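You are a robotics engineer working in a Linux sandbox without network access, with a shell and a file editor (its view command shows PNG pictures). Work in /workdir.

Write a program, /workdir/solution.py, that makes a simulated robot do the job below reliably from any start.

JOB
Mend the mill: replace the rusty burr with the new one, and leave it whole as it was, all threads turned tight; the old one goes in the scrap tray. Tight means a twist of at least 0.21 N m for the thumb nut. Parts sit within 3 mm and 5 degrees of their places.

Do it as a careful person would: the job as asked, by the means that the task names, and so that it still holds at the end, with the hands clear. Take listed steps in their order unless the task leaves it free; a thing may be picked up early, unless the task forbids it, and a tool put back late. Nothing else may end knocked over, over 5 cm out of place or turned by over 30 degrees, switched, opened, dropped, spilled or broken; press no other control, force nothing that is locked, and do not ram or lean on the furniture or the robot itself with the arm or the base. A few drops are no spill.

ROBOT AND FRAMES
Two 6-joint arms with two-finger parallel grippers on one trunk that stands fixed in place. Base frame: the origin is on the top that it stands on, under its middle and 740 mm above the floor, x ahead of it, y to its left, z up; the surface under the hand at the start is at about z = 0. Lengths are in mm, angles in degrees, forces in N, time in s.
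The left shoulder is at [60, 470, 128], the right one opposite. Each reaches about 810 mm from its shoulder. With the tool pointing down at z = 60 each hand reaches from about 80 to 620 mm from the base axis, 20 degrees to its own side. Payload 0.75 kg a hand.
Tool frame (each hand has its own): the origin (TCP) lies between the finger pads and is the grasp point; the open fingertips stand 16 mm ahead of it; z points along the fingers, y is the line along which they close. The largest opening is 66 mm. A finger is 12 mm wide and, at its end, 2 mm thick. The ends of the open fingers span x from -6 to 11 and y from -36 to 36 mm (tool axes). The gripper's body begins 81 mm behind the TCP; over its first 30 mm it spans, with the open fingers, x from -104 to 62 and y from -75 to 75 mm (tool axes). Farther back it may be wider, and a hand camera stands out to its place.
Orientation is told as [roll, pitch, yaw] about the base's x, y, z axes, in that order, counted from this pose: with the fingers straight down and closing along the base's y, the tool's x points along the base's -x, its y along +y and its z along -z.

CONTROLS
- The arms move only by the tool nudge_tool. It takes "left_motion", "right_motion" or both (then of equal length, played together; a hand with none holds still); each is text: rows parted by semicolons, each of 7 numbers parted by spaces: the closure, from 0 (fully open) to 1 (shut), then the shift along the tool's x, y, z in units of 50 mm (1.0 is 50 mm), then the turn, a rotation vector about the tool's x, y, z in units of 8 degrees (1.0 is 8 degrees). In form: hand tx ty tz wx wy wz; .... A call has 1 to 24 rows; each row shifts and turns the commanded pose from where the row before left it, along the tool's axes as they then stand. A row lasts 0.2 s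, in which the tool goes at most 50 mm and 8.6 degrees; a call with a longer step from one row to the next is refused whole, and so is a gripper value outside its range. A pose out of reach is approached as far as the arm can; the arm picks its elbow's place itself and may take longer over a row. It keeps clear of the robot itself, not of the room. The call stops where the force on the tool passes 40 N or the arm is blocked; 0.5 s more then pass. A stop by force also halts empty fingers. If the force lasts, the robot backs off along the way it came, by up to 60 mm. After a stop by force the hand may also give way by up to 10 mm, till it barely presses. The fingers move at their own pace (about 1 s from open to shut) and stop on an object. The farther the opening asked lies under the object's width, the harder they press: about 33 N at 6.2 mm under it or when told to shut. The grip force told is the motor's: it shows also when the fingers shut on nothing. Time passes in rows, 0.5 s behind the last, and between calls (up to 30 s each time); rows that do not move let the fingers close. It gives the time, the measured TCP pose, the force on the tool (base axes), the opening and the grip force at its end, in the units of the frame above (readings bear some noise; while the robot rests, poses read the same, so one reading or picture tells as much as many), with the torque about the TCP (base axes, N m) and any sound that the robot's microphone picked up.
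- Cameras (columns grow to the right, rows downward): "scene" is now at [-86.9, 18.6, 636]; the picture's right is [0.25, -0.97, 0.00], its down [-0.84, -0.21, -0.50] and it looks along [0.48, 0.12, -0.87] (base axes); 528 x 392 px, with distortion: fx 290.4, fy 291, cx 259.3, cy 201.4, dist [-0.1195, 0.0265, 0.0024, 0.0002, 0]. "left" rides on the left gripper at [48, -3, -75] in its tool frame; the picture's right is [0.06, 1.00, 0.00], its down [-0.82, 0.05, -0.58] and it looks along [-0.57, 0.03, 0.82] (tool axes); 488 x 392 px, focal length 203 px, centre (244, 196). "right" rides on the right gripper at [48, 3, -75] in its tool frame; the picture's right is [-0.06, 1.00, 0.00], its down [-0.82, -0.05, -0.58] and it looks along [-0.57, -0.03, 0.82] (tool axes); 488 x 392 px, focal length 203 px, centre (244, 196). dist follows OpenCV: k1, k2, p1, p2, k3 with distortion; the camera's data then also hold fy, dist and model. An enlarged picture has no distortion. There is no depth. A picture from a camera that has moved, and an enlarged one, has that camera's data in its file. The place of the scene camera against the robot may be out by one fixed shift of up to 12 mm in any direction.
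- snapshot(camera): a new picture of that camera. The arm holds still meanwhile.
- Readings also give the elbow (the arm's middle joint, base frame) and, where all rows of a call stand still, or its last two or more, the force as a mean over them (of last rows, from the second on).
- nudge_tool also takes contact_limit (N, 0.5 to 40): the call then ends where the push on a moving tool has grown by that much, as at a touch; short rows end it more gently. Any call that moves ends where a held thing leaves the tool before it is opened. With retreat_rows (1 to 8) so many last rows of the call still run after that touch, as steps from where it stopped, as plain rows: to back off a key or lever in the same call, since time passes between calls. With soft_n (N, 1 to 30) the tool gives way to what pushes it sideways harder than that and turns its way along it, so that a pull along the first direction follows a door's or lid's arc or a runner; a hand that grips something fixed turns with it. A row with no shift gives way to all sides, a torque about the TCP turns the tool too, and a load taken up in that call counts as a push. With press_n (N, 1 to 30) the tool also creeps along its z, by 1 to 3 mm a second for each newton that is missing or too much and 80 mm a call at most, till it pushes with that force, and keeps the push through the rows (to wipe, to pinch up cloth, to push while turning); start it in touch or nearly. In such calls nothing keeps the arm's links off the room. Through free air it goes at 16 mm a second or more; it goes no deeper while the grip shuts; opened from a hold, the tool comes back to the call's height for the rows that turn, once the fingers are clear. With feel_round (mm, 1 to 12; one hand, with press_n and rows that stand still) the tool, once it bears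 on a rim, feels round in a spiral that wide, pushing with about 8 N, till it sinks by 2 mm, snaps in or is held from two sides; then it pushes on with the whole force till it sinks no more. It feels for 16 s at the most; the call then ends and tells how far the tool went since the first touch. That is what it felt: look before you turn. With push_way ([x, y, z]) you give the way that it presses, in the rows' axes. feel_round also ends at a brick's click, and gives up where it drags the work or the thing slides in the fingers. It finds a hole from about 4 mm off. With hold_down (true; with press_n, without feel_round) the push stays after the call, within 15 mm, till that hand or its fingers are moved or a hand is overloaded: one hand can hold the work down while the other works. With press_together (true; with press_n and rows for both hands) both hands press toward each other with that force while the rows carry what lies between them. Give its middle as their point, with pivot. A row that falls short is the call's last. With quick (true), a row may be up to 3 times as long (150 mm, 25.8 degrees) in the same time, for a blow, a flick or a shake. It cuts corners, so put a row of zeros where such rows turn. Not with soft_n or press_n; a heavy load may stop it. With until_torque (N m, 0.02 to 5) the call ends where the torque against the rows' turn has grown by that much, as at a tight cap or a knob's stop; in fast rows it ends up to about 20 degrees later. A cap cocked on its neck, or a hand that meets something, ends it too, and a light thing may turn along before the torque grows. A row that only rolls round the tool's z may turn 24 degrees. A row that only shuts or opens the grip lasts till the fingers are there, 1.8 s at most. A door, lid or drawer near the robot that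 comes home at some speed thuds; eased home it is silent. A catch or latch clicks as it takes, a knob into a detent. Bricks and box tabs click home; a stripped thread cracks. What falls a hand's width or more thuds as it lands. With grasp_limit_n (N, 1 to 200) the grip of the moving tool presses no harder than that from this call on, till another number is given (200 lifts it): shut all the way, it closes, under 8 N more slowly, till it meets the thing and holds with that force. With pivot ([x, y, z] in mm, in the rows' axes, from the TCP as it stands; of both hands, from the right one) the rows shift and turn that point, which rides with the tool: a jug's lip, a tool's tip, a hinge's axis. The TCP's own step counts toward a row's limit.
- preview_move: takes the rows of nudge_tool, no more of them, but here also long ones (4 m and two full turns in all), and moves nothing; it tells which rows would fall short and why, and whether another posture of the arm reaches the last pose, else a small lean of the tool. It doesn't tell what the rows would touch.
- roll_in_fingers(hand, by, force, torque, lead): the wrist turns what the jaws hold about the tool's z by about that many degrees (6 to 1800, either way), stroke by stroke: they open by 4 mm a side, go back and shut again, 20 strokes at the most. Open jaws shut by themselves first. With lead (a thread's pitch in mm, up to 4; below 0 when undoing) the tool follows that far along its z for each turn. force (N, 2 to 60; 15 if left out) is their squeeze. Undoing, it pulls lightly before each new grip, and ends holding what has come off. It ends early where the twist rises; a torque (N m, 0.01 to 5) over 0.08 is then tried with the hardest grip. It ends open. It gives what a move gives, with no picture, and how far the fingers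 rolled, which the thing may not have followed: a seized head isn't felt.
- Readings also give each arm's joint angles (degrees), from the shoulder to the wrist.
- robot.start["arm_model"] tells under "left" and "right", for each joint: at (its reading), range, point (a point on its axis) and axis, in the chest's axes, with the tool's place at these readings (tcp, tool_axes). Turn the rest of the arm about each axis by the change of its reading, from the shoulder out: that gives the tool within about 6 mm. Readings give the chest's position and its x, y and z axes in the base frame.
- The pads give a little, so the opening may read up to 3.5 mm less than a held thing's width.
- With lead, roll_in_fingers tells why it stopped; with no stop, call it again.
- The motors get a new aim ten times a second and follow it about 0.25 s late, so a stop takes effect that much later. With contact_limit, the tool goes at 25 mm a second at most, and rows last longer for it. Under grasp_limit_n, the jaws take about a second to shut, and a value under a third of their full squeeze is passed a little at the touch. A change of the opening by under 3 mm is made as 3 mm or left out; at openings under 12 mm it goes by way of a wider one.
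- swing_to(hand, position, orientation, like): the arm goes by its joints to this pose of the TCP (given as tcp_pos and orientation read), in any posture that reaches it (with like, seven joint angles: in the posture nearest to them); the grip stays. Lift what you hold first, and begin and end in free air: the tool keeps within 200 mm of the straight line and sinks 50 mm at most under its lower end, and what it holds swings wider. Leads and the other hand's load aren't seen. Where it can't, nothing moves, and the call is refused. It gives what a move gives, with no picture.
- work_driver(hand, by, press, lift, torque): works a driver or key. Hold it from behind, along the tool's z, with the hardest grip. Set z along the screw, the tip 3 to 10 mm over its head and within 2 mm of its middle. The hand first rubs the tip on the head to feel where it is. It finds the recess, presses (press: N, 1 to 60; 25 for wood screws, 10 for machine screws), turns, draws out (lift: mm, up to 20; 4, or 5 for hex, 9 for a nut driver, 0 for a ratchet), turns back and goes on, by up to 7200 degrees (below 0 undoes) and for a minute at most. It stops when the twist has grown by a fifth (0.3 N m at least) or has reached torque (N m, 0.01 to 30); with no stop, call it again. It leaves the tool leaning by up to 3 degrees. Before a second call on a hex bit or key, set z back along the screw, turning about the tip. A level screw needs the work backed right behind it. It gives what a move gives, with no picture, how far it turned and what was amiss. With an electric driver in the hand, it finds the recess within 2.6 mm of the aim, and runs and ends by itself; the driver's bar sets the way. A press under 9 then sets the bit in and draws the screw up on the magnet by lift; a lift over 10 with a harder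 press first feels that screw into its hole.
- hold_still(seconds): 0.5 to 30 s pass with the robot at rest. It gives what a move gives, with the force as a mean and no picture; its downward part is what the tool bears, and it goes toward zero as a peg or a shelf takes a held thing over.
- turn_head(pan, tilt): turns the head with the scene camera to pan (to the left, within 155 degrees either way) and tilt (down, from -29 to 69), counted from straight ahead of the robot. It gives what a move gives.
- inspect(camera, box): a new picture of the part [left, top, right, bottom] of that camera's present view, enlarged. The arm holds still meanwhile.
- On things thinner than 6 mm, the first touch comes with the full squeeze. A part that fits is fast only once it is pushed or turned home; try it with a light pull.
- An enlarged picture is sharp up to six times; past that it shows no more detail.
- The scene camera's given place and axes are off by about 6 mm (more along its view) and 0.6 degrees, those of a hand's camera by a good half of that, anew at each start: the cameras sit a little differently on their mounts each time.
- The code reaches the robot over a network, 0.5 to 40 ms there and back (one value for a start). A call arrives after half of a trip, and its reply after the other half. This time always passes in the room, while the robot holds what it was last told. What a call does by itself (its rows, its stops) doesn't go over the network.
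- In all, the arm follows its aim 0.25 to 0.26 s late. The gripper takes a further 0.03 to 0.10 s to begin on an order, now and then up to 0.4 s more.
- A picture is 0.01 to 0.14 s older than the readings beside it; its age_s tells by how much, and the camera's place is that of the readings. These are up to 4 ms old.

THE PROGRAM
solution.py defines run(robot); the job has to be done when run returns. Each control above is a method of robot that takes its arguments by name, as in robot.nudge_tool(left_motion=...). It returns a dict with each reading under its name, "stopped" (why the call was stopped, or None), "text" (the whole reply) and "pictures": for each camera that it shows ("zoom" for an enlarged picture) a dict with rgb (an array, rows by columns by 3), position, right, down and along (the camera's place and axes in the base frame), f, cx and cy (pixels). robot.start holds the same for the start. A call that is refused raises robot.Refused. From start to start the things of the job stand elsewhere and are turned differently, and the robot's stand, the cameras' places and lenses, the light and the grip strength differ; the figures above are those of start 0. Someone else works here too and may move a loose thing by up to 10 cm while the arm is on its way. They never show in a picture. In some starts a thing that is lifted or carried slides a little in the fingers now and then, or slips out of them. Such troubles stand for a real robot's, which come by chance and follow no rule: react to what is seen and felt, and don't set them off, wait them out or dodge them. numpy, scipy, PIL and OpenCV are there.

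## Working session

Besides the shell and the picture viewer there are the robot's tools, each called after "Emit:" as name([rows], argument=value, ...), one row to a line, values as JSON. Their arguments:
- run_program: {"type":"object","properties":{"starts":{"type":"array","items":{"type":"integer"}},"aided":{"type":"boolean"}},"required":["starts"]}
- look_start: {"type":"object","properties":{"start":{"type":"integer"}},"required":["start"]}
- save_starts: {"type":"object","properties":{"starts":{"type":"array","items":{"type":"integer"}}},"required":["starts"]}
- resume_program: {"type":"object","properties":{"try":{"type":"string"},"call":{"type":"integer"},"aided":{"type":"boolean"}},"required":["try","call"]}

Start 0 reads:
time_s: 0.0
left_tcp_pos: [300.7, 291.6, 352.9]
left_orientation: [0.5, 0.6, -0.1]
left_contact_force: [0.1, -0.2, -0.2]
left_ft_torque: [0.0, 0.02, 0.01]
left_gripper_width: 66.0
left_gripper_force: 0.1
left_joint angles: [36.6, -6.1, 0.0, 72.5, 0.0, 114.4, 36.4]
left_elbow: [82.0, 453.9, 433.0]
right_tcp_pos: [300.9, -470.0, 325.2]
right_orientation: [-0.1, 0.7, 0.1]
right_contact_force: [0.0, -0.5, 0.0]
right_ft_torque: [-0.03, -0.01, -0.03]
right_gripper_width: 66.0
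right_gripper_force: 0.1
right_joint angles: [0.0, -19.1, 0.0, 90.9, -0.1, 108.9, -0.2]
right_elbow: [18.0, -470.1, 431.0]
chest position: [0.0, 0.1, 127.9]
chest axes: [[1.0, 0.0, 0.0], [0.0, 1.0, 0.0], [0.0, 0.0, 1.0]]
head pan, tilt: [14.2, 60.1]
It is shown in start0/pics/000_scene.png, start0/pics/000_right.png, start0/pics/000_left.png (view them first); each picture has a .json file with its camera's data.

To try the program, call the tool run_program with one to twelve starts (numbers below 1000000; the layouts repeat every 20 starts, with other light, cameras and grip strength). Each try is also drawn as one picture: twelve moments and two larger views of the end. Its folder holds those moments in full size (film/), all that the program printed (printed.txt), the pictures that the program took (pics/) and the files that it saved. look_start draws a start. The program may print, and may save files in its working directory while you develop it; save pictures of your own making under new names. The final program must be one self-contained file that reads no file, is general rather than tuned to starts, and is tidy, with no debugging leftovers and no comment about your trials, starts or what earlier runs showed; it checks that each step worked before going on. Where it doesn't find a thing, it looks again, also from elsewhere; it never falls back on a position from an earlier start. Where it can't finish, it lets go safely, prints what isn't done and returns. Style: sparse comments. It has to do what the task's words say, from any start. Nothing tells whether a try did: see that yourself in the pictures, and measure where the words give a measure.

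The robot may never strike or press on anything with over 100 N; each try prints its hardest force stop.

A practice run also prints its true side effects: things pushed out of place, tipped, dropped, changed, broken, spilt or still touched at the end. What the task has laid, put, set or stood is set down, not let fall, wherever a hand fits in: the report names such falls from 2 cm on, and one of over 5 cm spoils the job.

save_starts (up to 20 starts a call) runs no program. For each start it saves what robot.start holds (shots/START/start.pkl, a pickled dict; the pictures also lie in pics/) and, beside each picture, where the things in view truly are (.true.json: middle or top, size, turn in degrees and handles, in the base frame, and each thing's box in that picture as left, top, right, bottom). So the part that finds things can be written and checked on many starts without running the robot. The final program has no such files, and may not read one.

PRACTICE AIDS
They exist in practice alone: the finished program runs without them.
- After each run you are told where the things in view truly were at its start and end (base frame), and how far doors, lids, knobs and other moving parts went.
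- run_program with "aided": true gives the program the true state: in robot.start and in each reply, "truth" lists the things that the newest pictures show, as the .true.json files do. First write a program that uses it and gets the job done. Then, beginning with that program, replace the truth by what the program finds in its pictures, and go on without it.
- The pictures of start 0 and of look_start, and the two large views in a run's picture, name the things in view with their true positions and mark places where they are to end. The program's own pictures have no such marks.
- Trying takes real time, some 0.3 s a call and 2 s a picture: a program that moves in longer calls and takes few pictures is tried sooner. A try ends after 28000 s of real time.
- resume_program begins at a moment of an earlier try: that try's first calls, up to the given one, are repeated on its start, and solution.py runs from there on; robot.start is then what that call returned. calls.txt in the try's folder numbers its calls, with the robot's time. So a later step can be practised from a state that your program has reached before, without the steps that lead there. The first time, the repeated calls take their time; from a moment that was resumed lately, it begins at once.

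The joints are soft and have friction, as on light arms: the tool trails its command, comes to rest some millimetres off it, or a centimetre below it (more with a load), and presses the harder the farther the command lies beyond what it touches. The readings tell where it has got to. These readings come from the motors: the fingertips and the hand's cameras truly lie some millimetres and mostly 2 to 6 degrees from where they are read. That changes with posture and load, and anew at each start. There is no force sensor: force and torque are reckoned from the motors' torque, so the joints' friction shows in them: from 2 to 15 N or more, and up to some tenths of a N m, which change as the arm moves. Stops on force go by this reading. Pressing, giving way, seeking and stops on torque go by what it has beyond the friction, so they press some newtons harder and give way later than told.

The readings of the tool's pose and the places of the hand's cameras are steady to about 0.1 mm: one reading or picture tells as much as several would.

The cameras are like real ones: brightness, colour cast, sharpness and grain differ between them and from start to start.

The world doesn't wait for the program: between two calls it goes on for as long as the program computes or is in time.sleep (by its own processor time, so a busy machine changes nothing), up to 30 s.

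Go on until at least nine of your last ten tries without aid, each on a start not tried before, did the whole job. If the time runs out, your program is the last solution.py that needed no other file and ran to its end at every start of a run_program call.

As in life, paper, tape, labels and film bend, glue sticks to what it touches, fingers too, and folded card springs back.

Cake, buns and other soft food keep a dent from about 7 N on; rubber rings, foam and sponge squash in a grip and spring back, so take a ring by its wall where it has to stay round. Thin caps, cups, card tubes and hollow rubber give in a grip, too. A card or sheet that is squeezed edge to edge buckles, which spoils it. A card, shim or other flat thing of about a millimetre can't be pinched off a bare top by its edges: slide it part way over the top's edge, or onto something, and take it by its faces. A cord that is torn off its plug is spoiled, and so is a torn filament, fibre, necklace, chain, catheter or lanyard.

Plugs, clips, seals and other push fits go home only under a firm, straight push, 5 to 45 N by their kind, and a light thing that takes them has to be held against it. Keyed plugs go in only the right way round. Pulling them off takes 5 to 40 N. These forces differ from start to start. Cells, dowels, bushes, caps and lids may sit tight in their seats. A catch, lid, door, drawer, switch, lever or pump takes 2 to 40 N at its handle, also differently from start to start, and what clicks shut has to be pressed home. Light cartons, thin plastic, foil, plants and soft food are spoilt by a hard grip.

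```bash
cd /workdir; ls -laR . | head -50; cat start0/pics/*.json; nproc; free -g; python3 -V; pip list 2>/dev/null
```

```text
.:
total 16
drwxr-xr-x  4 agent agent 4096 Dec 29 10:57 .
drwxr-xr-x 22 root  root  4096 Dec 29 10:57 ..
drwxr-xr-x  2 agent agent 4096 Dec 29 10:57 pics
drwxr-xr-x  3 agent agent 4096 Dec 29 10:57 start0

./pics:
total 8
drwxr-xr-x 2 agent agent 4096 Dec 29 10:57 .
drwxr-xr-x 4 agent agent 4096 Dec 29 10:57 ..

./start0:
total 12
drwxr-xr-x 3 agent agent 4096 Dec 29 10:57 .
drwxr-xr-x 4 agent agent 4096 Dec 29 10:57 ..
drwxr-xr-x 2 agent agent 4096 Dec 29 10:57 pics

./start0/pics:
total 808
drwxr-xr-x 2 agent agent   4096 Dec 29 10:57 .
drwxr-xr-x 3 agent agent   4096 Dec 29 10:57 ..
-rw-r--r-- 1 agent agent    195 Jan  1  1970 000_left.json
-rw-r--r-- 1 agent agent 254521 Jan  1  1970 000_left.png
-rw-r--r-- 1 agent agent    196 Jan  1  1970 000_right.json
-rw-r--r-- 1 agent agent 237697 Jan  1  1970 000_right.png
-rw-r--r-- 1 agent agent    271 Jan  1  1970 000_scene.json
-rw-r--r-- 1 agent agent 305895 Jan  1  1970 000_scene.png
{"position": [253.5, 288.1, 428.1], "right": [-0.0566, 0.9984, 0.0078], "down": [0.8222, 0.0422, 0.5676], "along": [0.5663, 0.0385, -0.8233], "f": 202.9, "cx": 244.0, "cy": 196.0, "age_s": 0.018}{"position": [252.5, -466.4, 401.1], "right": [0.0589, 0.9982, -0.0025], "down": [0.823, -0.0472, 0.5661], "along": [0.565, -0.0353, -0.8243], "f": 202.9, "cx": 244.0, "cy": 196.0, "age_s": 0.042}{"position": [-86.9, 18.6, 636.0], "right": [0.2458, -0.9693, 0.0], "down": [-0.8399, -0.213, -0.4991], "along": [0.4838, 0.1227, -0.8665], "f": 290.4, "cx": 259.3, "cy": 201.4, "fy": 291.0, "dist": [-0.1195, 0.0265, 0.0024, 0.0002, 0], "model": "radial", "age_s": 0.021}2
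               total        used        free      shared  buff/cache   available
Mem:               3           0           3           0           0           3
Swap:              0           0           0
Python 3.13.15
```

View /workdir/start0/pics/000_scene.png

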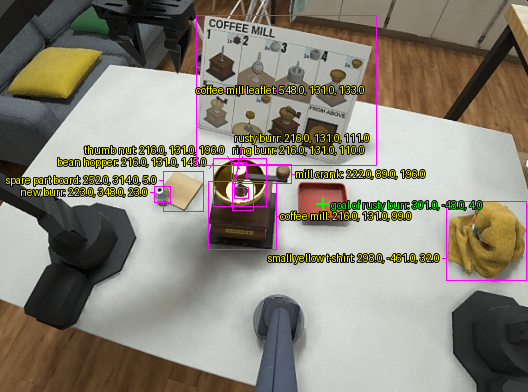

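View /workdir/start0/pics/000_right.png

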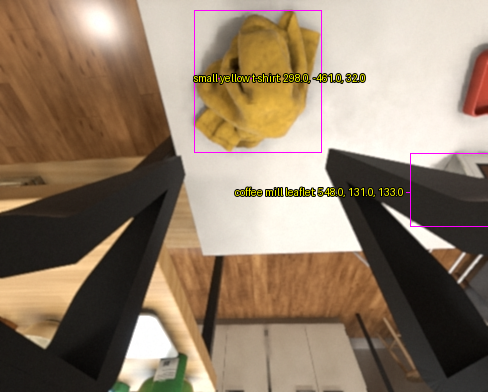

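View /workdir/start0/pics/000_left.png

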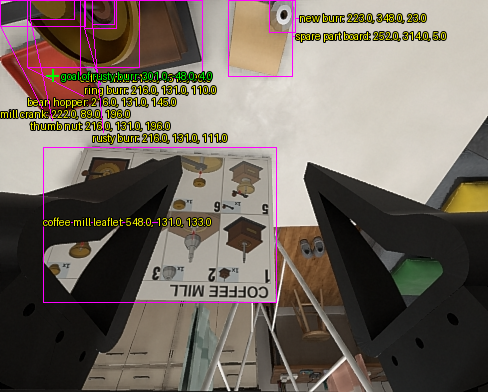

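Emit:
save_starts(starts=[0,1,2,3,4,5,6,7,8,9,10,11,12,13,14,15,16,17,18,19])

```text
shots/0: start.pkl, pics/000_scene.true.json, pics/000_right.true.json, pics/000_left.true.json
shots/1: start.pkl, pics/000_scene.true.json, pics/000_right.true.json, pics/000_left.true.json
shots/2: start.pkl, pics/000_scene.true.json, pics/000_right.true.json, pics/000_left.true.json
shots/3: start.pkl, pics/000_scene.true.json, pics/000_right.true.json, pics/000_left.true.json
shots/4: start.pkl, pics/000_scene.true.json, pics/000_right.true.json, pics/000_left.true.json
shots/5: start.pkl, pics/000_scene.true.json, pics/000_right.true.json, pics/000_left.true.json
shots/6: start.pkl, pics/000_scene.true.json, pics/000_right.true.json, pics/000_left.true.json
shots/7: start.pkl, pics/000_scene.true.json, pics/000_right.true.json, pics/000_left.true.json
shots/8: start.pkl, pics/000_scene.true.json, pics/000_right.true.json, pics/000_left.true.json
shots/9: start.pkl, pics/000_scene.true.json, pics/000_right.true.json, pics/000_left.true.json
shots/10: start.pkl, pics/000_scene.true.json, pics/000_right.true.json, pics/000_left.true.json
shots/11: start.pkl, pics/000_scene.true.json, pics/000_right.true.json, pics/000_left.true.json
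shots/12: start.pkl, pics/000_scene.true.json, pics/000_right.true.json, pics/000_left.true.json
shots/13: start.pkl, pics/000_scene.true.json, pics/000_right.true.json, pics/000_left.true.json
shots/14: start.pkl, pics/000_scene.true.json, pics/000_right.true.json, pics/000_left.true.json
shots/15: start.pkl, pics/000_scene.true.json, pics/000_right.true.json, pics/000_left.true.json
shots/16: start.pkl, pics/000_scene.true.json, pics/000_right.true.json, pics/000_left.true.json
shots/17: start.pkl, pics/000_scene.true.json, pics/000_right.true.json, pics/000_left.true.json
shots/18: start.pkl, pics/000_scene.true.json, pics/000_right.true.json, pics/000_left.true.json
shots/19: start.pkl, pics/000_scene.true.json, pics/000_right.true.json, pics/000_left.true.json
```

Emit:
look_start(start=1)

```text
time_s: 0.0
left_tcp_pos: [298.5, 293.0, 328.5]
left_orientation: [0.4, 0.6, 0.0]
left_contact_force: [-0.6, -0.3, -0.2]
left_ft_torque: [0.03, -0.03, 0.03]
left_gripper_width: 66.0
left_gripper_force: 0.0
left_joint angles: [36.5, -8.4, 0.0, 80.0, 0.1, 109.2, 36.5]
left_elbow: [72.0, 460.9, 434.0]
right_tcp_pos: [300.6, -470.0, 324.9]
right_orientation: [-0.1, 0.7, 0.0]
right_contact_force: [0.0, -0.1, -0.2]
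right_ft_torque: [-0.01, 0.06, 0.01]
right_gripper_width: 66.0
right_gripper_force: 0.0
right_joint angles: [0.1, -19.1, 0.0, 90.9, -0.1, 108.9, -0.1]
right_elbow: [18.0, -470.0, 431.0]
chest position: [-0.0, -0.2, 127.9]
chest axes: [[1.0, 0.0, 0.0], [0.0, 1.0, 0.0], [0.0, 0.0, 1.0]]
head pan, tilt: [15.4, 52.8]
pictures: runs/002_start1/pics/000_scene.png, runs/002_start1/pics/000_right.png, runs/002_start1/pics/000_left.png
```

```bash
cd /workdir; cat shots/0/pics/000_scene.true.json; echo; python3 -c "
import pickle
d=pickle.load(open('shots/0/start.pkl','rb'))
for k,v in d.items():
    if k!='pictures': print(k,':',v)
for k,v in d['pictures'].items(): print(k,{a:(b if a!='rgb' else b.shape) for a,b in v.items()})
"; ls shots/0/pics; python3 -c "import cv2,scipy,numpy;print(cv2.__version__,scipy.__version__,numpy.__version__)"; python3 -c "import matplotlib"; python3 -c "import torch"; which gcc g++
```

```text
{"time_s": 0.0, "things": [{"name": "coffee mill", "centre": [216.0, 131.0, 99.0], "size": [150.0, 150.0, 198.0], "yaw": -82.0, "tilt": 0, "foot_top_z": [0.0, 198.0], "box": [208, 181, 276, 249]}, {"name": "new burr", "centre": [223.0, 348.0, 23.0], "size": [38.0, 36.0, 28.0], "yaw": 4.0, "tilt": 0, "foot_top_z": [9.0, 37.0], "box": [154, 186, 170, 202]}, {"name": "ring burr", "centre": [216.0, 131.0, 110.0], "size": [54.0, 54.0, 34.0], "yaw": -82.0, "tilt": 0, "foot_top_z": [93.0, 127.0], "box": [232, 183, 253, 210]}, {"name": "bean hopper", "centre": [216.0, 131.0, 145.0], "size": [104.0, 104.0, 51.0], "yaw": -82.0, "tilt": 0, "foot_top_z": [119.0, 170.0], "box": [213, 158, 266, 206]}, {"name": "mill crank", "centre": [222.0, 89.0, 196.0], "size": [105.0, 26.0, 36.0], "yaw": -82.0, "tilt": 0, "foot_top_z": [178.0, 214.0], "box": [233, 164, 291, 183]}, {"name":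 "thumb nut", "centre": [216.0, 131.0, 196.0], "size": [28.0, 27.0, 16.0], "yaw": -82.0, "tilt": 0, "foot_top_z": [188.0, 204.0], "box": [231, 162, 246, 179]}, {"name": "rusty burr", "centre": [216.0, 131.0, 111.0], "size": [38.0, 36.0, 28.0], "yaw": -82.0, "tilt": 0, "foot_top_z": [97.0, 125.0], "box": [234, 187, 248, 198]}, {"name": "mill scrap", "top": [301.0, -48.0, 4.0], "size": [114.0, 94.0], "yaw": -77.0}, {"name": "small yellow t-shirt", "centre": [298.0, -461.0, 32.0], "corners": [[197.0, -410.0, 4.0], [345.0, -578.0, 8.0], [397.0, -505.0, 2.0], [227.0, -361.0, 3.0]], "top_z": 111.0, "own_corners": [[219.0, -465.0, 1.0], [291.0, -457.0, 1.0], [347.0, -559.0, 1.0], [243.0, -384.0, 1.0]], "lies_open": 0.21, "neck": [382.0, -484.0, 5.0], "box": [446, 201, 526, 280]}, {"name": "spare part board", "centre": [252.0, 314.0, 5.0], "size": [90.0, 90.0, 9.0], "yaw": -102.0, "tilt": 0, "foot_top_z": [0.0, 9.0], "box": [163, 171, 203, 211]}, {"name": "coffee mill leaflet", "centre": [548.0, 131.0, 133.0], "size": [420.0, 193.0, 265.0], "yaw": -95.0, "tilt": 0, "foot_top_z": [0.0, 265.0], "box": [196, 15, 376, 165]}]}
stopped : None
text : time_s: 0.0
left_tcp_pos: [300.7, 291.6, 352.9]
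left_orientation: [0.5, 0.6, -0.1]
left_contact_force: [0.1, -0.2, -0.2]
left_ft_torque: [0.0, 0.02, 0.01]
left_gripper_width: 66.0
left_gripper_force: 0.1
left_joint angles: [36.6, -6.1, 0.0, 72.5, 0.0, 114.4, 36.4]
left_elbow: [82.0, 453.9, 433.0]
right_tcp_pos: [300.9, -470.0, 325.2]
right_orientation: [-0.1, 0.7, 0.1]
right_contact_force: [0.0, -0.5, 0.0]
right_ft_torque: [-0.03, -0.01, -0.03]
right_gripper_width: 66.0
right_gripper_force: 0.1
right_joint angles: [0.0, -19.1, 0.0, 90.9, -0.1, 108.9, -0.2]
right_elbow: [18.0, -470.1, 431.0]
chest position: [0.0, 0.1, 127.9]
chest axes: [[1.0, 0.0, 0.0], [0.0, 1.0, 0.0], [0.0, 0.0, 1.0]]
head pan, tilt: [14.2, 60.1]
time_s : 0.0
left_tcp_pos : [300.7, 291.6, 352.9]
left_orientation : [0.5, 0.6, -0.1]
left_contact_force : [0.1, -0.2, -0.2]
left_ft_torque : [0.0, 0.02, 0.01]
left_gripper_width : 66.0
left_gripper_force : 0.1
left_joint angles : [36.6, -6.1, 0.0, 72.5, 0.0, 114.4, 36.4]
left_elbow : [82.0, 453.9, 433.0]
right_tcp_pos : [300.9, -470.0, 325.2]
right_orientation : [-0.1, 0.7, 0.1]
right_contact_force : [0.0, -0.5, 0.0]
right_ft_torque : [-0.03, -0.01, -0.03]
right_gripper_width : 66.0
right_gripper_force : 0.1
right_joint angles : [0.0, -19.1, 0.0, 90.9, -0.1, 108.9, -0.2]
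right_elbow : [18.0, -470.1, 431.0]
chest position : [0.0, 0.1, 127.9]
chest axes : [[1.0, 0.0, 0.0], [0.0, 1.0, 0.0], [0.0, 0.0, 1.0]]
head pan, tilt : [14.2, 60.1]
arm_model : {'left': {'at': [36.6, -6.1, 0.01, 72.5, -0.01, 114.36, 36.42], 'range': [[-175.0, 175.0], [-104.0, 70.0], [0.0, 0.0], [2.0, 178.0], [-175.0, 175.0], [-105.0, 126.0], [-175.0, 175.0]], 'point': [[60.0, 470.0, -48.0], [60.0, 470.0, 0.0], [60.0, 470.0, 0.0], [82.0, 453.7, 304.7], [229.1, 344.4, 384.7], [302.7, 289.8, 424.7], [301.5, 290.6, 320.0]], 'axis': [[0.0, 0.0, -1.0], [0.5963, 0.8028, 0.0], [0.0, 0.0, 0.0], [0.5963, 0.8028, 0.0], [-0.7357, 0.5464, -0.4003], [0.5962, 0.8028, 0.0001], [0.0106, -0.008, 0.9999]], 'slides': [False, False, False, False, False, False, False], 'tcp': [300.6, 291.4, 225.0], 'tool_axes': [[-0.9999, 0.0023, 0.0098], [0.0023, 1.0, 0.008], [-0.0098, 0.008, -0.9999]]}, 'right': {'at': [0.01, -19.1, 0.0, 90.87, -0.05, 108.92, -0.16], 'range': [[-175.0, 175.0], [-104.0, 70.0], [0.0, 0.0], [2.0, 178.0], [-175.0, 175.0], [-105.0, 126.0], [-175.0, 175.0]], 'point': [[60.0, -470.0, -48.0], [60.0, -470.0, 0.0], [60.0, -470.0, 0.0], [18.1, -470.0, 303.0], [208.1, -470.0, 365.6], [303.1, -469.9, 396.8], [301.8, -470.0, 292.1]], 'axis': [[0.0, 0.0, 1.0], [-0.0003, 1.0, 0.0], [0.0, 0.0, 0.0], [-0.0003, 1.0, 0.0], [0.9498, 0.0002, 0.3128], [0.0, 1.0, -0.0009], [-0.0122, -0.0009, -0.9999]], 'slides': [False, False, False, False, False, False, False], 'tcp': [300.7, -470.1, 197.1], 'tool_axes': [[-0.9999, -0.002, 0.0114], [-0.002, 1.0, -0.0009], [-0.0114, -0.0009, -0.9999]]}}
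scene {'position': array([-86.9,  18.6, 636. ]), 'right': array([ 0.2458, -0.9693,  0.    ]), 'down': array([-0.8399, -0.213 , -0.4991]), 'along': array([ 0.4838,  0.1227, -0.8665]), 'f': 290.4, 'cx': 259.3, 'cy': 201.4, 'fy': 291.0, 'dist': array([-0.1195,  0.0265,  0.0024,  0.0002,  0.    ]), 'model': 'radial', 'age_s': 0.021, 'rgb': (392, 528, 3)}
right {'position': array([ 252.5, -466.4,  401.1]), 'right': array([ 0.0589,  0.9982, -0.0025]), 'down': array([ 0.823 , -0.0472,  0.5661]), 'along': array([ 0.565 , -0.0353, -0.8243]), 'f': 202.9, 'cx': 244.0, 'cy': 196.0, 'age_s': 0.042, 'rgb': (392, 488, 3)}
left {'position': array([253.5, 288.1, 428.1]), 'right': array([-0.0566,  0.9984,  0.0078]), 'down': array([0.8222, 0.0422, 0.5676]), 'along': array([ 0.5663,  0.0385, -0.8233]), 'f': 202.9, 'cx': 244.0, 'cy': 196.0, 'age_s': 0.018, 'rgb': (392, 488, 3)}
000_left.json
000_left.png
000_left.true.json
000_right.json
000_right.png
000_right.true.json
000_scene.json
000_scene.png
000_scene.true.json
4.12.0 1.16.1 2.3.5Traceback (most recent call last):
  File "<string>", line 1, in <module>
    import matplotlib
ModuleNotFoundError: No module named 'matplotlib'
Traceback (most recent call last):
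  File "<string>", line 1, in <module>
    import torch
ModuleNotFoundError: No module named 'torch'
which: no gcc in (/usr/local/sbin:/usr/local/bin:/usr/sbin:/usr/bin:/sbin:/bin)
which: no g++ in (/usr/local/sbin:/usr/local/bin:/usr/sbin:/usr/bin:/sbin:/bin)
```

View /workdir/runs/002_start1/pics/000_scene.png

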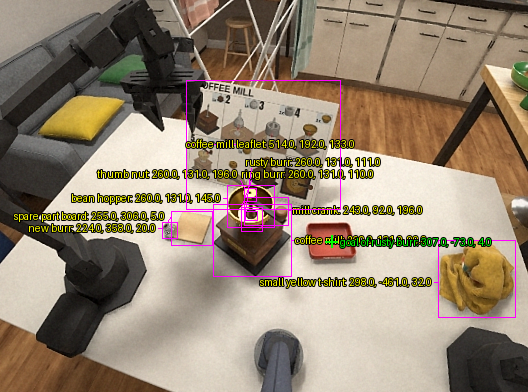

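```bash
cd /workdir; python3 -c "
import json,pickle,numpy as np,cv2
ims=[]
for s in range(20):
    t=json.load(open(f'shots/{s}/pics/000_scene.true.json'))
    d=pickle.load(open(f'shots/{s}/start.pkl','rb'))
    print('---',s,d['left_tcp_pos'],d['right_tcp_pos'],d['head pan, tilt'],d['pictures']['scene']['position'])
    for th in t['things']:
        print('   ',th['name'],th.get('centre',th.get('top')),th.get('size'),th.get('yaw'),th.get('tilt'),th.get('foot_top_z'))
    ims.append(d['pictures']['scene']['rgb'])
for k in range(0,20,10):
    im=np.vstack([np.hstack((ims[k:k+10]+[ims[0]*0]*2)[i*3:i*3+3]) for i in range(4)])
    cv2.imwrite(f'pics/all{k}.png',im[:,:,::-1])
"
```

```text
--- 0 [300.7, 291.6, 352.9] [300.9, -470.0, 325.2] [14.2, 60.1] [-86.9  18.6 636. ]
    coffee mill [216.0, 131.0, 99.0] [150.0, 150.0, 198.0] -82.0 0 [0.0, 198.0]
    new burr [223.0, 348.0, 23.0] [38.0, 36.0, 28.0] 4.0 0 [9.0, 37.0]
    ring burr [216.0, 131.0, 110.0] [54.0, 54.0, 34.0] -82.0 0 [93.0, 127.0]
    bean hopper [216.0, 131.0, 145.0] [104.0, 104.0, 51.0] -82.0 0 [119.0, 170.0]
    mill crank [222.0, 89.0, 196.0] [105.0, 26.0, 36.0] -82.0 0 [178.0, 214.0]
    thumb nut [216.0, 131.0, 196.0] [28.0, 27.0, 16.0] -82.0 0 [188.0, 204.0]
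    rusty burr [216.0, 131.0, 111.0] [38.0, 36.0, 28.0] -82.0 0 [97.0, 125.0]
    mill scrap [301.0, -48.0, 4.0] [114.0, 94.0] -77.0 None None
    small yellow t-shirt [298.0, -461.0, 32.0] None None None None
    spare part board [252.0, 314.0, 5.0] [90.0, 90.0, 9.0] -102.0 0 [0.0, 9.0]
    coffee mill leaflet [548.0, 131.0, 133.0] [420.0, 193.0, 265.0] -95.0 0 [0.0, 265.0]
--- 1 [298.5, 293.0, 328.5] [300.6, -470.0, 324.9] [15.4, 52.8] [-78.   22.6 646.2]
    coffee mill [260.0, 131.0, 99.0] [150.0, 150.0, 198.0] -114.0 0 [0.0, 198.0]
    new burr [224.0, 358.0, 20.0] [38.0, 36.0, 28.0] -106.0 24 [-2.0, 43.0]
    ring burr [260.0, 131.0, 110.0] [54.0, 54.0, 34.0] -114.0 0 [93.0, 127.0]
    bean hopper [260.0, 131.0, 145.0] [104.0, 104.0, 51.0] -114.0 0 [119.0, 170.0]
    mill crank [243.0, 92.0, 196.0] [105.0, 26.0, 36.0] -114.0 0 [178.0, 214.0]
    thumb nut [260.0, 131.0, 196.0] [28.0, 27.0, 16.0] -114.0 0 [188.0, 204.0]
    rusty burr [260.0, 131.0, 111.0] [38.0, 36.0, 28.0] -114.0 0 [97.0, 125.0]
    mill scrap [307.0, -73.0, 4.0] [114.0, 94.0] -74.0 None None
    small yellow t-shirt [298.0, -461.0, 32.0] None None None None
    spare part board [255.0, 306.0, 5.0] [90.0, 90.0, 9.0] -87.0 0 [0.0, 9.0]
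    coffee mill leaflet [514.0, 192.0, 133.0] [420.0, 193.0, 265.0] -94.0 0 [0.0, 265.0]
--- 2 [300.0, 469.7, 324.5] [304.5, -179.4, 328.6] [10.8, 67.1] [-96.1  12.1 627.3]
    coffee mill [195.0, -5.0, 99.0] [150.0, 150.0, 198.0] -64.0 0 [0.0, 198.0]
    new burr [351.0, 196.0, 20.0] [38.0, 36.0, 28.0] -45.0 21 [-3.0, 42.0]
    ring burr [195.0, -5.0, 110.0] [54.0, 54.0, 34.0] -64.0 0 [93.0, 127.0]
    bean hopper [195.0, -5.0, 145.0] [104.0, 104.0, 51.0] -64.0 0 [119.0, 170.0]
    mill crank [214.0, -43.0, 196.0] [105.0, 26.0, 36.0] -64.0 0 [178.0, 214.0]
    thumb nut [195.0, -5.0, 196.0] [28.0, 27.0, 16.0] -64.0 0 [188.0, 204.0]
    rusty burr [195.0, -5.0, 111.0] [38.0, 36.0, 28.0] -64.0 0 [97.0, 125.0]
    mill scrap [315.0, -190.0, 4.0] [114.0, 94.0] -90.0 None None
    scrap tray [315.0, -190.0, 12.0] [120.0, 100.0, 24.0] -90.0 0 [0.0, 24.0]
    coffee mill leaflet [577.0, 3.0, 133.0] [420.0, 193.0, 265.0] -102.0 0 [0.0, 265.0]
    spare part board [294.0, 220.0, 5.0] [90.0, 90.0, 9.0] -90.0 0 [0.0, 9.0]
--- 3 [302.4, 183.3, 327.7] [300.8, -469.6, 325.0] [26.4, 58.0] [-89.7  34.9 638.8]
    coffee mill [317.0, 96.0, 99.0] [150.0, 150.0, 198.0] -74.0 0 [0.0, 198.0]
    new burr [256.0, 286.0, 23.0] [38.0, 36.0, 28.0] -53.0 0 [9.0, 37.0]
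    ring burr [317.0, 96.0, 110.0] [54.0, 54.0, 34.0] -74.0 0 [93.0, 127.0]
    bean hopper [317.0, 96.0, 145.0] [104.0, 104.0, 51.0] -74.0 0 [119.0, 170.0]
    mill crank [328.0, 55.0, 196.0] [105.0, 26.0, 36.0] -74.0 0 [178.0, 214.0]
    thumb nut [317.0, 96.0, 196.0] [28.0, 27.0, 16.0] -74.0 0 [188.0, 204.0]
    rusty burr [317.0, 96.0, 111.0] [38.0, 36.0, 28.0] -74.0 0 [97.0, 125.0]
    mill scrap [326.0, -88.0, 4.0] [114.0, 94.0] -94.0 None None
    small yellow t-shirt [348.0, -461.0, 32.0] None None None None
    spare part board [295.0, 320.0, 5.0] [90.0, 90.0, 9.0] -90.0 0 [0.0, 9.0]
    coffee mill leaflet [595.0, 24.0, 133.0] [420.0, 193.0, 265.0] -83.0 0 [0.0, 265.0]
    scrap tray [326.0, -88.0, 12.0] [120.0, 100.0, 24.0] -94.0 0 [0.0, 24.0]
--- 4 [300.3, 470.4, 325.1] [285.2, -208.9, 328.4] [9.8, 65.8] [-94.   11.5 628.8]
    coffee mill [208.0, -21.0, 99.0] [150.0, 150.0, 198.0] -67.0 0 [0.0, 198.0]
    new burr [292.0, 152.0, 23.0] [38.0, 36.0, 28.0] 14.0 0 [9.0, 37.0]
    ring burr [208.0, -21.0, 110.0] [54.0, 54.0, 34.0] -67.0 0 [93.0, 127.0]
    bean hopper [208.0, -21.0, 145.0] [104.0, 104.0, 51.0] -67.0 0 [119.0, 170.0]
    mill crank [224.0, -60.0, 196.0] [105.0, 26.0, 36.0] -67.0 0 [178.0, 214.0]
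    thumb nut [208.0, -21.0, 196.0] [28.0, 27.0, 16.0] -67.0 0 [188.0, 204.0]
    rusty burr [208.0, -21.0, 111.0] [38.0, 36.0, 28.0] -67.0 0 [97.0, 125.0]
    mill scrap [340.0, -211.0, 4.0] [114.0, 94.0] -71.0 None None
    scrap tray [340.0, -211.0, 12.0] [120.0, 100.0, 24.0] -71.0 0 [0.0, 24.0]
    coffee mill leaflet [556.0, -159.0, 133.0] [420.0, 193.0, 265.0] -96.0 0 [0.0, 265.0]
    spare part board [295.0, 170.0, 5.0] [90.0, 90.0, 9.0] -90.0 0 [0.0, 9.0]
--- 5 [258.3, 130.3, 328.3] [275.3, -87.5, 327.2] [2.9, 60.6] [-85.3   3.7 635.3]
    coffee mill [180.0, 75.0, 99.0] [150.0, 150.0, 198.0] -95.0 0 [0.0, 198.0]
    new burr [229.0, 230.0, 23.0] [38.0, 36.0, 28.0] -61.0 0 [9.0, 37.0]
    ring burr [180.0, 75.0, 110.0] [54.0, 54.0, 34.0] -95.0 0 [93.0, 127.0]
    bean hopper [180.0, 75.0, 145.0] [104.0, 104.0, 51.0] -95.0 0 [119.0, 170.0]
    mill crank [176.0, 32.0, 196.0] [105.0, 26.0, 36.0] -95.0 0 [178.0, 214.0]
    thumb nut [180.0, 75.0, 196.0] [28.0, 27.0, 16.0] -95.0 0 [188.0, 204.0]
    rusty burr [180.0, 75.0, 111.0] [38.0, 36.0, 28.0] -95.0 0 [97.0, 125.0]
    mill scrap [248.0, -124.0, 4.0] [114.0, 94.0] -95.0 None None
    scrap tray [248.0, -124.0, 12.0] [120.0, 100.0, 24.0] -95.0 0 [0.0, 24.0]
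    spare part board [264.0, 236.0, 5.0] [90.0, 90.0, 9.0] -87.0 0 [0.0, 9.0]
    coffee mill leaflet [525.0, -85.0, 133.0] [420.0, 193.0, 265.0] -101.0 0 [0.0, 265.0]
--- 6 [300.3, 469.8, 325.2] [281.9, -212.2, 328.2] [-12.5, 63.6] [-91.3 -15.3 631.5]
    coffee mill [238.0, -47.0, 99.0] [150.0, 150.0, 198.0] -139.0 0 [0.0, 198.0]
    new burr [305.0, 114.0, 20.0] [38.0, 36.0, 28.0] 65.0 22 [-2.0, 42.0]
    ring burr [238.0, -47.0, 110.0] [54.0, 54.0, 34.0] -139.0 0 [93.0, 127.0]
    bean hopper [238.0, -47.0, 145.0] [104.0, 104.0, 51.0] -139.0 0 [119.0, 170.0]
    mill crank [206.0, -75.0, 196.0] [105.0, 26.0, 36.0] -139.0 0 [178.0, 214.0]
    thumb nut [238.0, -47.0, 196.0] [28.0, 27.0, 16.0] -139.0 0 [188.0, 204.0]
    rusty burr [238.0, -47.0, 111.0] [38.0, 36.0, 28.0] -139.0 0 [97.0, 125.0]
    mill scrap [312.0, -239.0, 4.0] [114.0, 94.0] -91.0 None None
    scrap tray [312.0, -239.0, 12.0] [120.0, 100.0, 24.0] -91.0 0 [0.0, 24.0]
    coffee mill leaflet [532.0, 14.0, 133.0] [420.0, 193.0, 265.0] -86.0 0 [0.0, 265.0]
    spare part board [296.0, 168.0, 5.0] [90.0, 90.0, 9.0] -85.0 0 [0.0, 9.0]
--- 7 [300.2, 470.6, 324.6] [301.1, -185.2, 328.1] [-5.0, 61.2] [-86.4  -6.4 634.5]
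    coffee mill [304.0, -29.0, 99.0] [150.0, 150.0, 198.0] -83.0 0 [0.0, 198.0]
    new burr [264.0, 202.0, 20.0] [38.0, 36.0, 28.0] -50.0 20 [-2.0, 42.0]
    ring burr [304.0, -29.0, 110.0] [54.0, 54.0, 34.0] -83.0 0 [93.0, 127.0]
    bean hopper [304.0, -29.0, 145.0] [104.0, 104.0, 51.0] -83.0 0 [119.0, 170.0]
    mill crank [309.0, -71.0, 196.0] [105.0, 26.0, 36.0] -83.0 0 [178.0, 214.0]
    thumb nut [304.0, -29.0, 196.0] [28.0, 27.0, 16.0] -83.0 0 [188.0, 204.0]
    rusty burr [304.0, -29.0, 111.0] [38.0, 36.0, 28.0] -83.0 0 [97.0, 125.0]
    mill scrap [315.0, -190.0, 4.0] [114.0, 94.0] -90.0 None None
    scrap tray [315.0, -190.0, 12.0] [120.0, 100.0, 24.0] -90.0 0 [0.0, 24.0]
    coffee mill leaflet [537.0, -29.0, 133.0] [420.0, 193.0, 265.0] -96.0 0 [0.0, 265.0]
    spare part board [325.0, 210.0, 5.0] [90.0, 90.0, 9.0] -104.0 0 [0.0, 9.0]
--- 8 [293.5, 197.7, 327.9] [300.6, -470.3, 324.7] [17.6, 66.4] [-97.   20.  628.2]
    coffee mill [229.0, 107.0, 99.0] [150.0, 150.0, 198.0] -98.0 0 [0.0, 198.0]
    new burr [222.0, 277.0, 23.0] [38.0, 36.0, 28.0] -8.0 0 [9.0, 37.0]
    ring burr [229.0, 107.0, 110.0] [54.0, 54.0, 34.0] -98.0 0 [93.0, 127.0]
    bean hopper [229.0, 107.0, 145.0] [104.0, 104.0, 51.0] -98.0 0 [119.0, 170.0]
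    mill crank [224.0, 65.0, 196.0] [105.0, 26.0, 36.0] -98.0 0 [178.0, 214.0]
    thumb nut [229.0, 107.0, 196.0] [28.0, 27.0, 16.0] -98.0 0 [188.0, 204.0]
    rusty burr [229.0, 107.0, 111.0] [38.0, 36.0, 28.0] -98.0 0 [97.0, 125.0]
    mill scrap [291.0, -74.0, 4.0] [114.0, 94.0] -71.0 None None
    small yellow t-shirt [298.0, -461.0, 32.0] None None None None
    coffee mill leaflet [526.0, 169.0, 133.0] [420.0, 193.0, 265.0] -88.0 0 [0.0, 265.0]
    spare part board [245.0, 320.0, 5.0] [90.0, 90.0, 9.0] -90.0 0 [0.0, 9.0]
    scrap tray [291.0, -74.0, 12.0] [120.0, 100.0, 24.0] -71.0 0 [0.0, 24.0]
--- 9 [266.7, 112.3, 328.0] [271.9, -97.3, 327.2] [7.2, 54.9] [-78.1  10.4 643.2]
    coffee mill [303.0, 64.0, 99.0] [150.0, 150.0, 198.0] -69.0 0 [0.0, 198.0]
    new burr [244.0, 222.0, 14.0] [38.0, 36.0, 28.0] -33.0 0 [0.0, 28.0]
    ring burr [303.0, 64.0, 110.0] [54.0, 54.0, 34.0] -69.0 0 [93.0, 127.0]
    bean hopper [303.0, 64.0, 145.0] [104.0, 104.0, 51.0] -69.0 0 [119.0, 170.0]
    mill crank [318.0, 24.0, 196.0] [105.0, 26.0, 36.0] -69.0 0 [178.0, 214.0]
    thumb nut [303.0, 64.0, 196.0] [28.0, 27.0, 16.0] -69.0 0 [188.0, 204.0]
    rusty burr [303.0, 64.0, 111.0] [38.0, 36.0, 28.0] -69.0 0 [97.0, 125.0]
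    mill scrap [340.0, -139.0, 4.0] [114.0, 94.0] -94.0 None None
    scrap tray [340.0, -139.0, 12.0] [120.0, 100.0, 24.0] -94.0 0 [0.0, 24.0]
    spare part board [349.0, 251.0, 5.0] [90.0, 90.0, 9.0] -120.0 0 [0.0, 9.0]
    coffee mill leaflet [550.0, -40.0, 133.0] [420.0, 193.0, 265.0] -85.0 0 [0.0, 265.0]
--- 10 [262.1, 121.1, 327.6] [271.3, -99.0, 327.3] [15.3, 66.7] [-96.7  17.3 627.9]
    coffee mill [180.0, 54.0, 99.0] [150.0, 150.0, 198.0] -61.0 0 [0.0, 198.0]
    new burr [306.0, 306.0, 23.0] [38.0, 36.0, 28.0] -23.0 0 [9.0, 37.0]
    ring burr [180.0, 54.0, 110.0] [54.0, 54.0, 34.0] -61.0 0 [93.0, 127.0]
    bean hopper [180.0, 54.0, 145.0] [104.0, 104.0, 51.0] -61.0 0 [119.0, 170.0]
    mill crank [200.0, 17.0, 196.0] [105.0, 26.0, 36.0] -61.0 0 [178.0, 214.0]
    thumb nut [180.0, 54.0, 196.0] [28.0, 27.0, 16.0] -61.0 0 [188.0, 204.0]
    rusty burr [180.0, 54.0, 111.0] [38.0, 36.0, 28.0] -61.0 0 [97.0, 125.0]
    mill scrap [331.0, -135.0, 4.0] [114.0, 94.0] -88.0 None None
    scrap tray [331.0, -135.0, 12.0] [120.0, 100.0, 24.0] -88.0 0 [0.0, 24.0]
    spare part board [297.0, 264.0, 5.0] [90.0, 90.0, 9.0] -85.0 0 [0.0, 9.0]
    coffee mill leaflet [550.0, 47.0, 133.0] [420.0, 193.0, 265.0] -78.0 0 [0.0, 265.0]
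--- 11 [300.6, 470.5, 324.9] [272.0, -225.6, 328.6] [-1.0, 50.8] [-72.4  -1.6 649.2]
    coffee mill [237.0, -22.0, 99.0] [150.0, 150.0, 198.0] -74.0 0 [0.0, 198.0]
    new burr [320.0, 131.0, 23.0] [38.0, 36.0, 28.0] 164.0 0 [9.0, 37.0]
    ring burr [237.0, -22.0, 110.0] [54.0, 54.0, 34.0] -74.0 0 [93.0, 127.0]
    bean hopper [237.0, -22.0, 145.0] [104.0, 104.0, 51.0] -74.0 0 [119.0, 170.0]
    mill crank [249.0, -63.0, 196.0] [105.0, 26.0, 36.0] -74.0 0 [178.0, 214.0]
    thumb nut [237.0, -22.0, 196.0] [28.0, 27.0, 16.0] -74.0 0 [188.0, 204.0]
    rusty burr [237.0, -22.0, 111.0] [38.0, 36.0, 28.0] -74.0 0 [97.0, 125.0]
    mill scrap [309.0, -221.0, 4.0] [114.0, 94.0] -94.0 None None
    scrap tray [309.0, -221.0, 12.0] [120.0, 100.0, 24.0] -94.0 0 [0.0, 24.0]
    spare part board [295.0, 170.0, 5.0] [90.0, 90.0, 9.0] -90.0 0 [0.0, 9.0]
--- 12 [283.3, 69.6, 327.4] [299.6, -187.6, 327.8] [4.2, 51.6] [-73.6   6.2 647.9]
    coffee mill [276.0, -26.0, 99.0] [150.0, 150.0, 198.0] -92.0 0 [0.0, 198.0]
    new burr [341.0, 279.0, 20.0] [38.0, 36.0, 28.0] 133.0 24 [-3.0, 43.0]
    ring burr [276.0, -26.0, 110.0] [54.0, 54.0, 34.0] -92.0 0 [93.0, 127.0]
    bean hopper [276.0, -26.0, 145.0] [104.0, 104.0, 51.0] -92.0 0 [119.0, 170.0]
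    mill crank [275.0, -69.0, 196.0] [105.0, 26.0, 36.0] -92.0 0 [178.0, 214.0]
    thumb nut [276.0, -26.0, 196.0] [28.0, 27.0, 16.0] -92.0 0 [188.0, 204.0]
    rusty burr [276.0, -26.0, 111.0] [38.0, 36.0, 28.0] -92.0 0 [97.0, 125.0]
    mill scrap [323.0, -183.0, 4.0] [114.0, 94.0] -91.0 None None
    scrap tray [323.0, -183.0, 12.0] [120.0, 100.0, 24.0] -91.0 0 [0.0, 24.0]
    spare part board [302.0, 232.0, 5.0] [90.0, 90.0, 9.0] -103.0 0 [0.0, 9.0]
    coffee mill leaflet [542.0, -29.0, 133.0] [420.0, 193.0, 265.0] -76.0 0 [0.0, 265.0]
--- 13 [296.9, 193.0, 328.2] [300.9, -469.7, 325.2] [8.9, 56.4] [-80.5  12.5 641. ]
    coffee mill [238.0, 91.0, 99.0] [150.0, 150.0, 198.0] -99.0 0 [0.0, 198.0]
    new burr [341.0, 355.0, 23.0] [38.0, 36.0, 28.0] 172.0 0 [9.0, 37.0]
    ring burr [238.0, 91.0, 110.0] [54.0, 54.0, 34.0] -99.0 0 [93.0, 127.0]
    bean hopper [238.0, 91.0, 145.0] [104.0, 104.0, 51.0] -99.0 0 [119.0, 170.0]
    mill crank [232.0, 49.0, 196.0] [105.0, 26.0, 36.0] -99.0 0 [178.0, 214.0]
    thumb nut [238.0, 91.0, 196.0] [28.0, 27.0, 16.0] -99.0 0 [188.0, 204.0]
    rusty burr [238.0, 91.0, 111.0] [38.0, 36.0, 28.0] -99.0 0 [97.0, 125.0]
    mill scrap [301.0, -83.0, 4.0] [114.0, 94.0] -82.0 None None
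    small yellow t-shirt [348.0, -461.0, 32.0] None None None None
    coffee mill leaflet [543.0, 171.0, 133.0] [420.0, 193.0, 265.0] -88.0 0 [0.0, 265.0]
    spare part board [298.0, 325.0, 5.0] [90.0, 90.0, 9.0] -90.0 0 [0.0, 9.0]
    scrap tray [301.0, -83.0, 12.0] [120.0, 100.0, 24.0] -82.0 0 [0.0, 24.0]
--- 14 [300.2, 470.0, 325.2] [315.6, -274.2, 328.6] [-0.3, 55.1] [-7.770e+01 -5.000e-01  6.429e+02]
    coffee mill [204.0, -19.0, 99.0] [150.0, 150.0, 198.0] -122.0 0 [0.0, 198.0]
    new burr [258.0, 172.0, 23.0] [38.0, 36.0, 28.0] 141.0 0 [9.0, 37.0]
    ring burr [204.0, -19.0, 110.0] [54.0, 54.0, 34.0] -122.0 0 [93.0, 127.0]
    bean hopper [204.0, -19.0, 145.0] [104.0, 104.0, 51.0] -122.0 0 [119.0, 170.0]
    mill crank [182.0, -55.0, 196.0] [105.0, 26.0, 36.0] -122.0 0 [178.0, 214.0]
    thumb nut [204.0, -19.0, 196.0] [28.0, 27.0, 16.0] -122.0 0 [188.0, 204.0]
    rusty burr [204.0, -19.0, 111.0] [38.0, 36.0, 28.0] -122.0 0 [97.0, 125.0]
    mill scrap [279.0, -213.0, 4.0] [114.0, 94.0] -83.0 None None
    scrap tray [279.0, -213.0, 12.0] [120.0, 100.0, 24.0] -83.0 0 [0.0, 24.0]
    coffee mill leaflet [516.0, -20.0, 133.0] [420.0, 193.0, 265.0] -70.0 0 [0.0, 265.0]
    spare part board [260.0, 197.0, 5.0] [90.0, 90.0, 9.0] -114.0 0 [0.0, 9.0]
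--- 15 [302.1, 289.8, 352.7] [300.6, -469.6, 325.4] [25.5, 48.8] [-78.8  38.7 652.4]
    coffee mill [276.0, 156.0, 99.0] [150.0, 150.0, 198.0] -70.0 0 [0.0, 198.0]
    new burr [203.0, 357.0, 23.0] [38.0, 36.0, 28.0] -63.0 0 [9.0, 37.0]
    ring burr [276.0, 156.0, 110.0] [54.0, 54.0, 34.0] -70.0 0 [93.0, 127.0]
    bean hopper [276.0, 156.0, 145.0] [104.0, 104.0, 51.0] -70.0 0 [119.0, 170.0]
    mill crank [291.0, 116.0, 196.0] [105.0, 26.0, 36.0] -70.0 0 [178.0, 214.0]
    thumb nut [276.0, 156.0, 196.0] [28.0, 27.0, 16.0] -70.0 0 [188.0, 204.0]
    rusty burr [276.0, 156.0, 111.0] [38.0, 36.0, 28.0] -70.0 0 [97.0, 125.0]
    mill scrap [317.0, -27.0, 4.0] [114.0, 94.0] -83.0 None None
    small yellow t-shirt [298.0, -461.0, 32.0] None None None None
    spare part board [246.0, 327.0, 5.0] [90.0, 90.0, 9.0] -74.0 0 [0.0, 9.0]
    coffee mill leaflet [526.0, 78.0, 133.0] [420.0, 193.0, 265.0] -80.0 0 [0.0, 265.0]
--- 16 [265.8, 114.2, 327.6] [272.9, -95.3, 327.0] [11.1, 58.6] [-83.9  15.  637.9]
    coffee mill [261.0, 48.0, 99.0] [150.0, 150.0, 198.0] -61.0 0 [0.0, 198.0]
    new burr [289.0, 247.0, 23.0] [38.0, 36.0, 28.0] -39.0 0 [9.0, 37.0]
    ring burr [261.0, 48.0, 110.0] [54.0, 54.0, 34.0] -61.0 0 [93.0, 127.0]
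    bean hopper [261.0, 48.0, 145.0] [104.0, 104.0, 51.0] -61.0 0 [119.0, 170.0]
    mill crank [282.0, 11.0, 196.0] [105.0, 26.0, 36.0] -61.0 0 [178.0, 214.0]
    thumb nut [261.0, 48.0, 196.0] [28.0, 27.0, 16.0] -61.0 0 [188.0, 204.0]
    rusty burr [261.0, 48.0, 111.0] [38.0, 36.0, 28.0] -61.0 0 [97.0, 125.0]
    mill scrap [291.0, -178.0, 4.0] [114.0, 94.0] -101.0 None None
    scrap tray [291.0, -178.0, 12.0] [120.0, 100.0, 24.0] -101.0 0 [0.0, 24.0]
    spare part board [249.0, 237.0, 5.0] [90.0, 90.0, 9.0] -73.0 0 [0.0, 9.0]
    coffee mill leaflet [536.0, -27.0, 133.0] [420.0, 193.0, 265.0] -74.0 0 [0.0, 265.0]
--- 17 [300.4, 186.9, 327.7] [275.8, -86.8, 327.3] [9.7, 60.8] [-86.7  12.6 635. ]
    coffee mill [205.0, 53.0, 99.0] [150.0, 150.0, 198.0] -35.0 0 [0.0, 198.0]
    new burr [350.0, 289.0, 20.0] [38.0, 36.0, 28.0] -120.0 22 [-3.0, 42.0]
    ring burr [205.0, 53.0, 110.0] [54.0, 54.0, 34.0] -35.0 0 [93.0, 127.0]
    bean hopper [205.0, 53.0, 145.0] [104.0, 104.0, 51.0] -35.0 0 [119.0, 170.0]
    mill crank [240.0, 29.0, 196.0] [105.0, 26.0, 36.0] -35.0 0 [178.0, 214.0]
    thumb nut [205.0, 53.0, 196.0] [28.0, 27.0, 16.0] -35.0 0 [188.0, 204.0]
    rusty burr [205.0, 53.0, 111.0] [38.0, 36.0, 28.0] -35.0 0 [97.0, 125.0]
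    mill scrap [313.0, -138.0, 4.0] [114.0, 94.0] -75.0 None None
    scrap tray [313.0, -138.0, 12.0] [120.0, 100.0, 24.0] -75.0 0 [0.0, 24.0]
    spare part board [294.0, 270.0, 5.0] [90.0, 90.0, 9.0] -90.0 0 [0.0, 9.0]
    coffee mill leaflet [536.0, -17.0, 133.0] [420.0, 193.0, 265.0] -99.0 0 [0.0, 265.0]
--- 18 [256.5, 133.1, 327.7] [269.2, -104.9, 327.4] [17.6, 64.9] [-94.8  20.7 630. ]
    coffee mill [203.0, 62.0, 99.0] [150.0, 150.0, 198.0] -50.0 0 [0.0, 198.0]
    new burr [324.0, 316.0, 23.0] [38.0, 36.0, 28.0] -146.0 0 [9.0, 37.0]
    ring burr [203.0, 62.0, 110.0] [54.0, 54.0, 34.0] -50.0 0 [93.0, 127.0]
    bean hopper [203.0, 62.0, 145.0] [104.0, 104.0, 51.0] -50.0 0 [119.0, 170.0]
    mill crank [230.0, 30.0, 196.0] [105.0, 26.0, 36.0] -50.0 0 [178.0, 214.0]
    thumb nut [203.0, 62.0, 196.0] [28.0, 27.0, 16.0] -50.0 0 [188.0, 204.0]
    rusty burr [203.0, 62.0, 111.0] [38.0, 36.0, 28.0] -50.0 0 [97.0, 125.0]
    mill scrap [332.0, -134.0, 4.0] [114.0, 94.0] -66.0 None None
    scrap tray [332.0, -134.0, 12.0] [120.0, 100.0, 24.0] -66.0 0 [0.0, 24.0]
    spare part board [297.0, 276.0, 5.0] [90.0, 90.0, 9.0] -85.0 0 [0.0, 9.0]
    coffee mill leaflet [595.0, 26.0, 133.0] [420.0, 193.0, 265.0] -92.0 0 [0.0, 265.0]
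--- 19 [276.9, 83.2, 327.7] [301.9, -185.0, 328.4] [-2.6, 53.2] [-75.5  -3.9 645.5]
    coffee mill [296.0, 18.0, 99.0] [150.0, 150.0, 198.0] -102.0 0 [0.0, 198.0]
    new burr [304.0, 273.0, 20.0] [38.0, 36.0, 28.0] -163.0 22 [0.0, 40.0]
    ring burr [296.0, 18.0, 110.0] [54.0, 54.0, 34.0] -102.0 0 [93.0, 127.0]
    bean hopper [296.0, 18.0, 145.0] [104.0, 104.0, 51.0] -102.0 0 [119.0, 170.0]
    mill crank [287.0, -23.0, 196.0] [105.0, 26.0, 36.0] -102.0 0 [178.0, 214.0]
    thumb nut [296.0, 18.0, 196.0] [28.0, 27.0, 16.0] -102.0 0 [188.0, 204.0]
    rusty burr [296.0, 18.0, 111.0] [38.0, 36.0, 28.0] -102.0 0 [97.0, 125.0]
    mill scrap [336.0, -166.0, 4.0] [114.0, 94.0] -91.0 None None
    scrap tray [336.0, -166.0, 12.0] [120.0, 100.0, 24.0] -91.0 0 [0.0, 24.0]
    spare part board [301.0, 213.0, 5.0] [90.0, 90.0, 9.0] -71.0 0 [0.0, 9.0]
    coffee mill leaflet [535.0, -73.0, 133.0] [420.0, 193.0, 265.0] -96.0 0 [0.0, 265.0]
```

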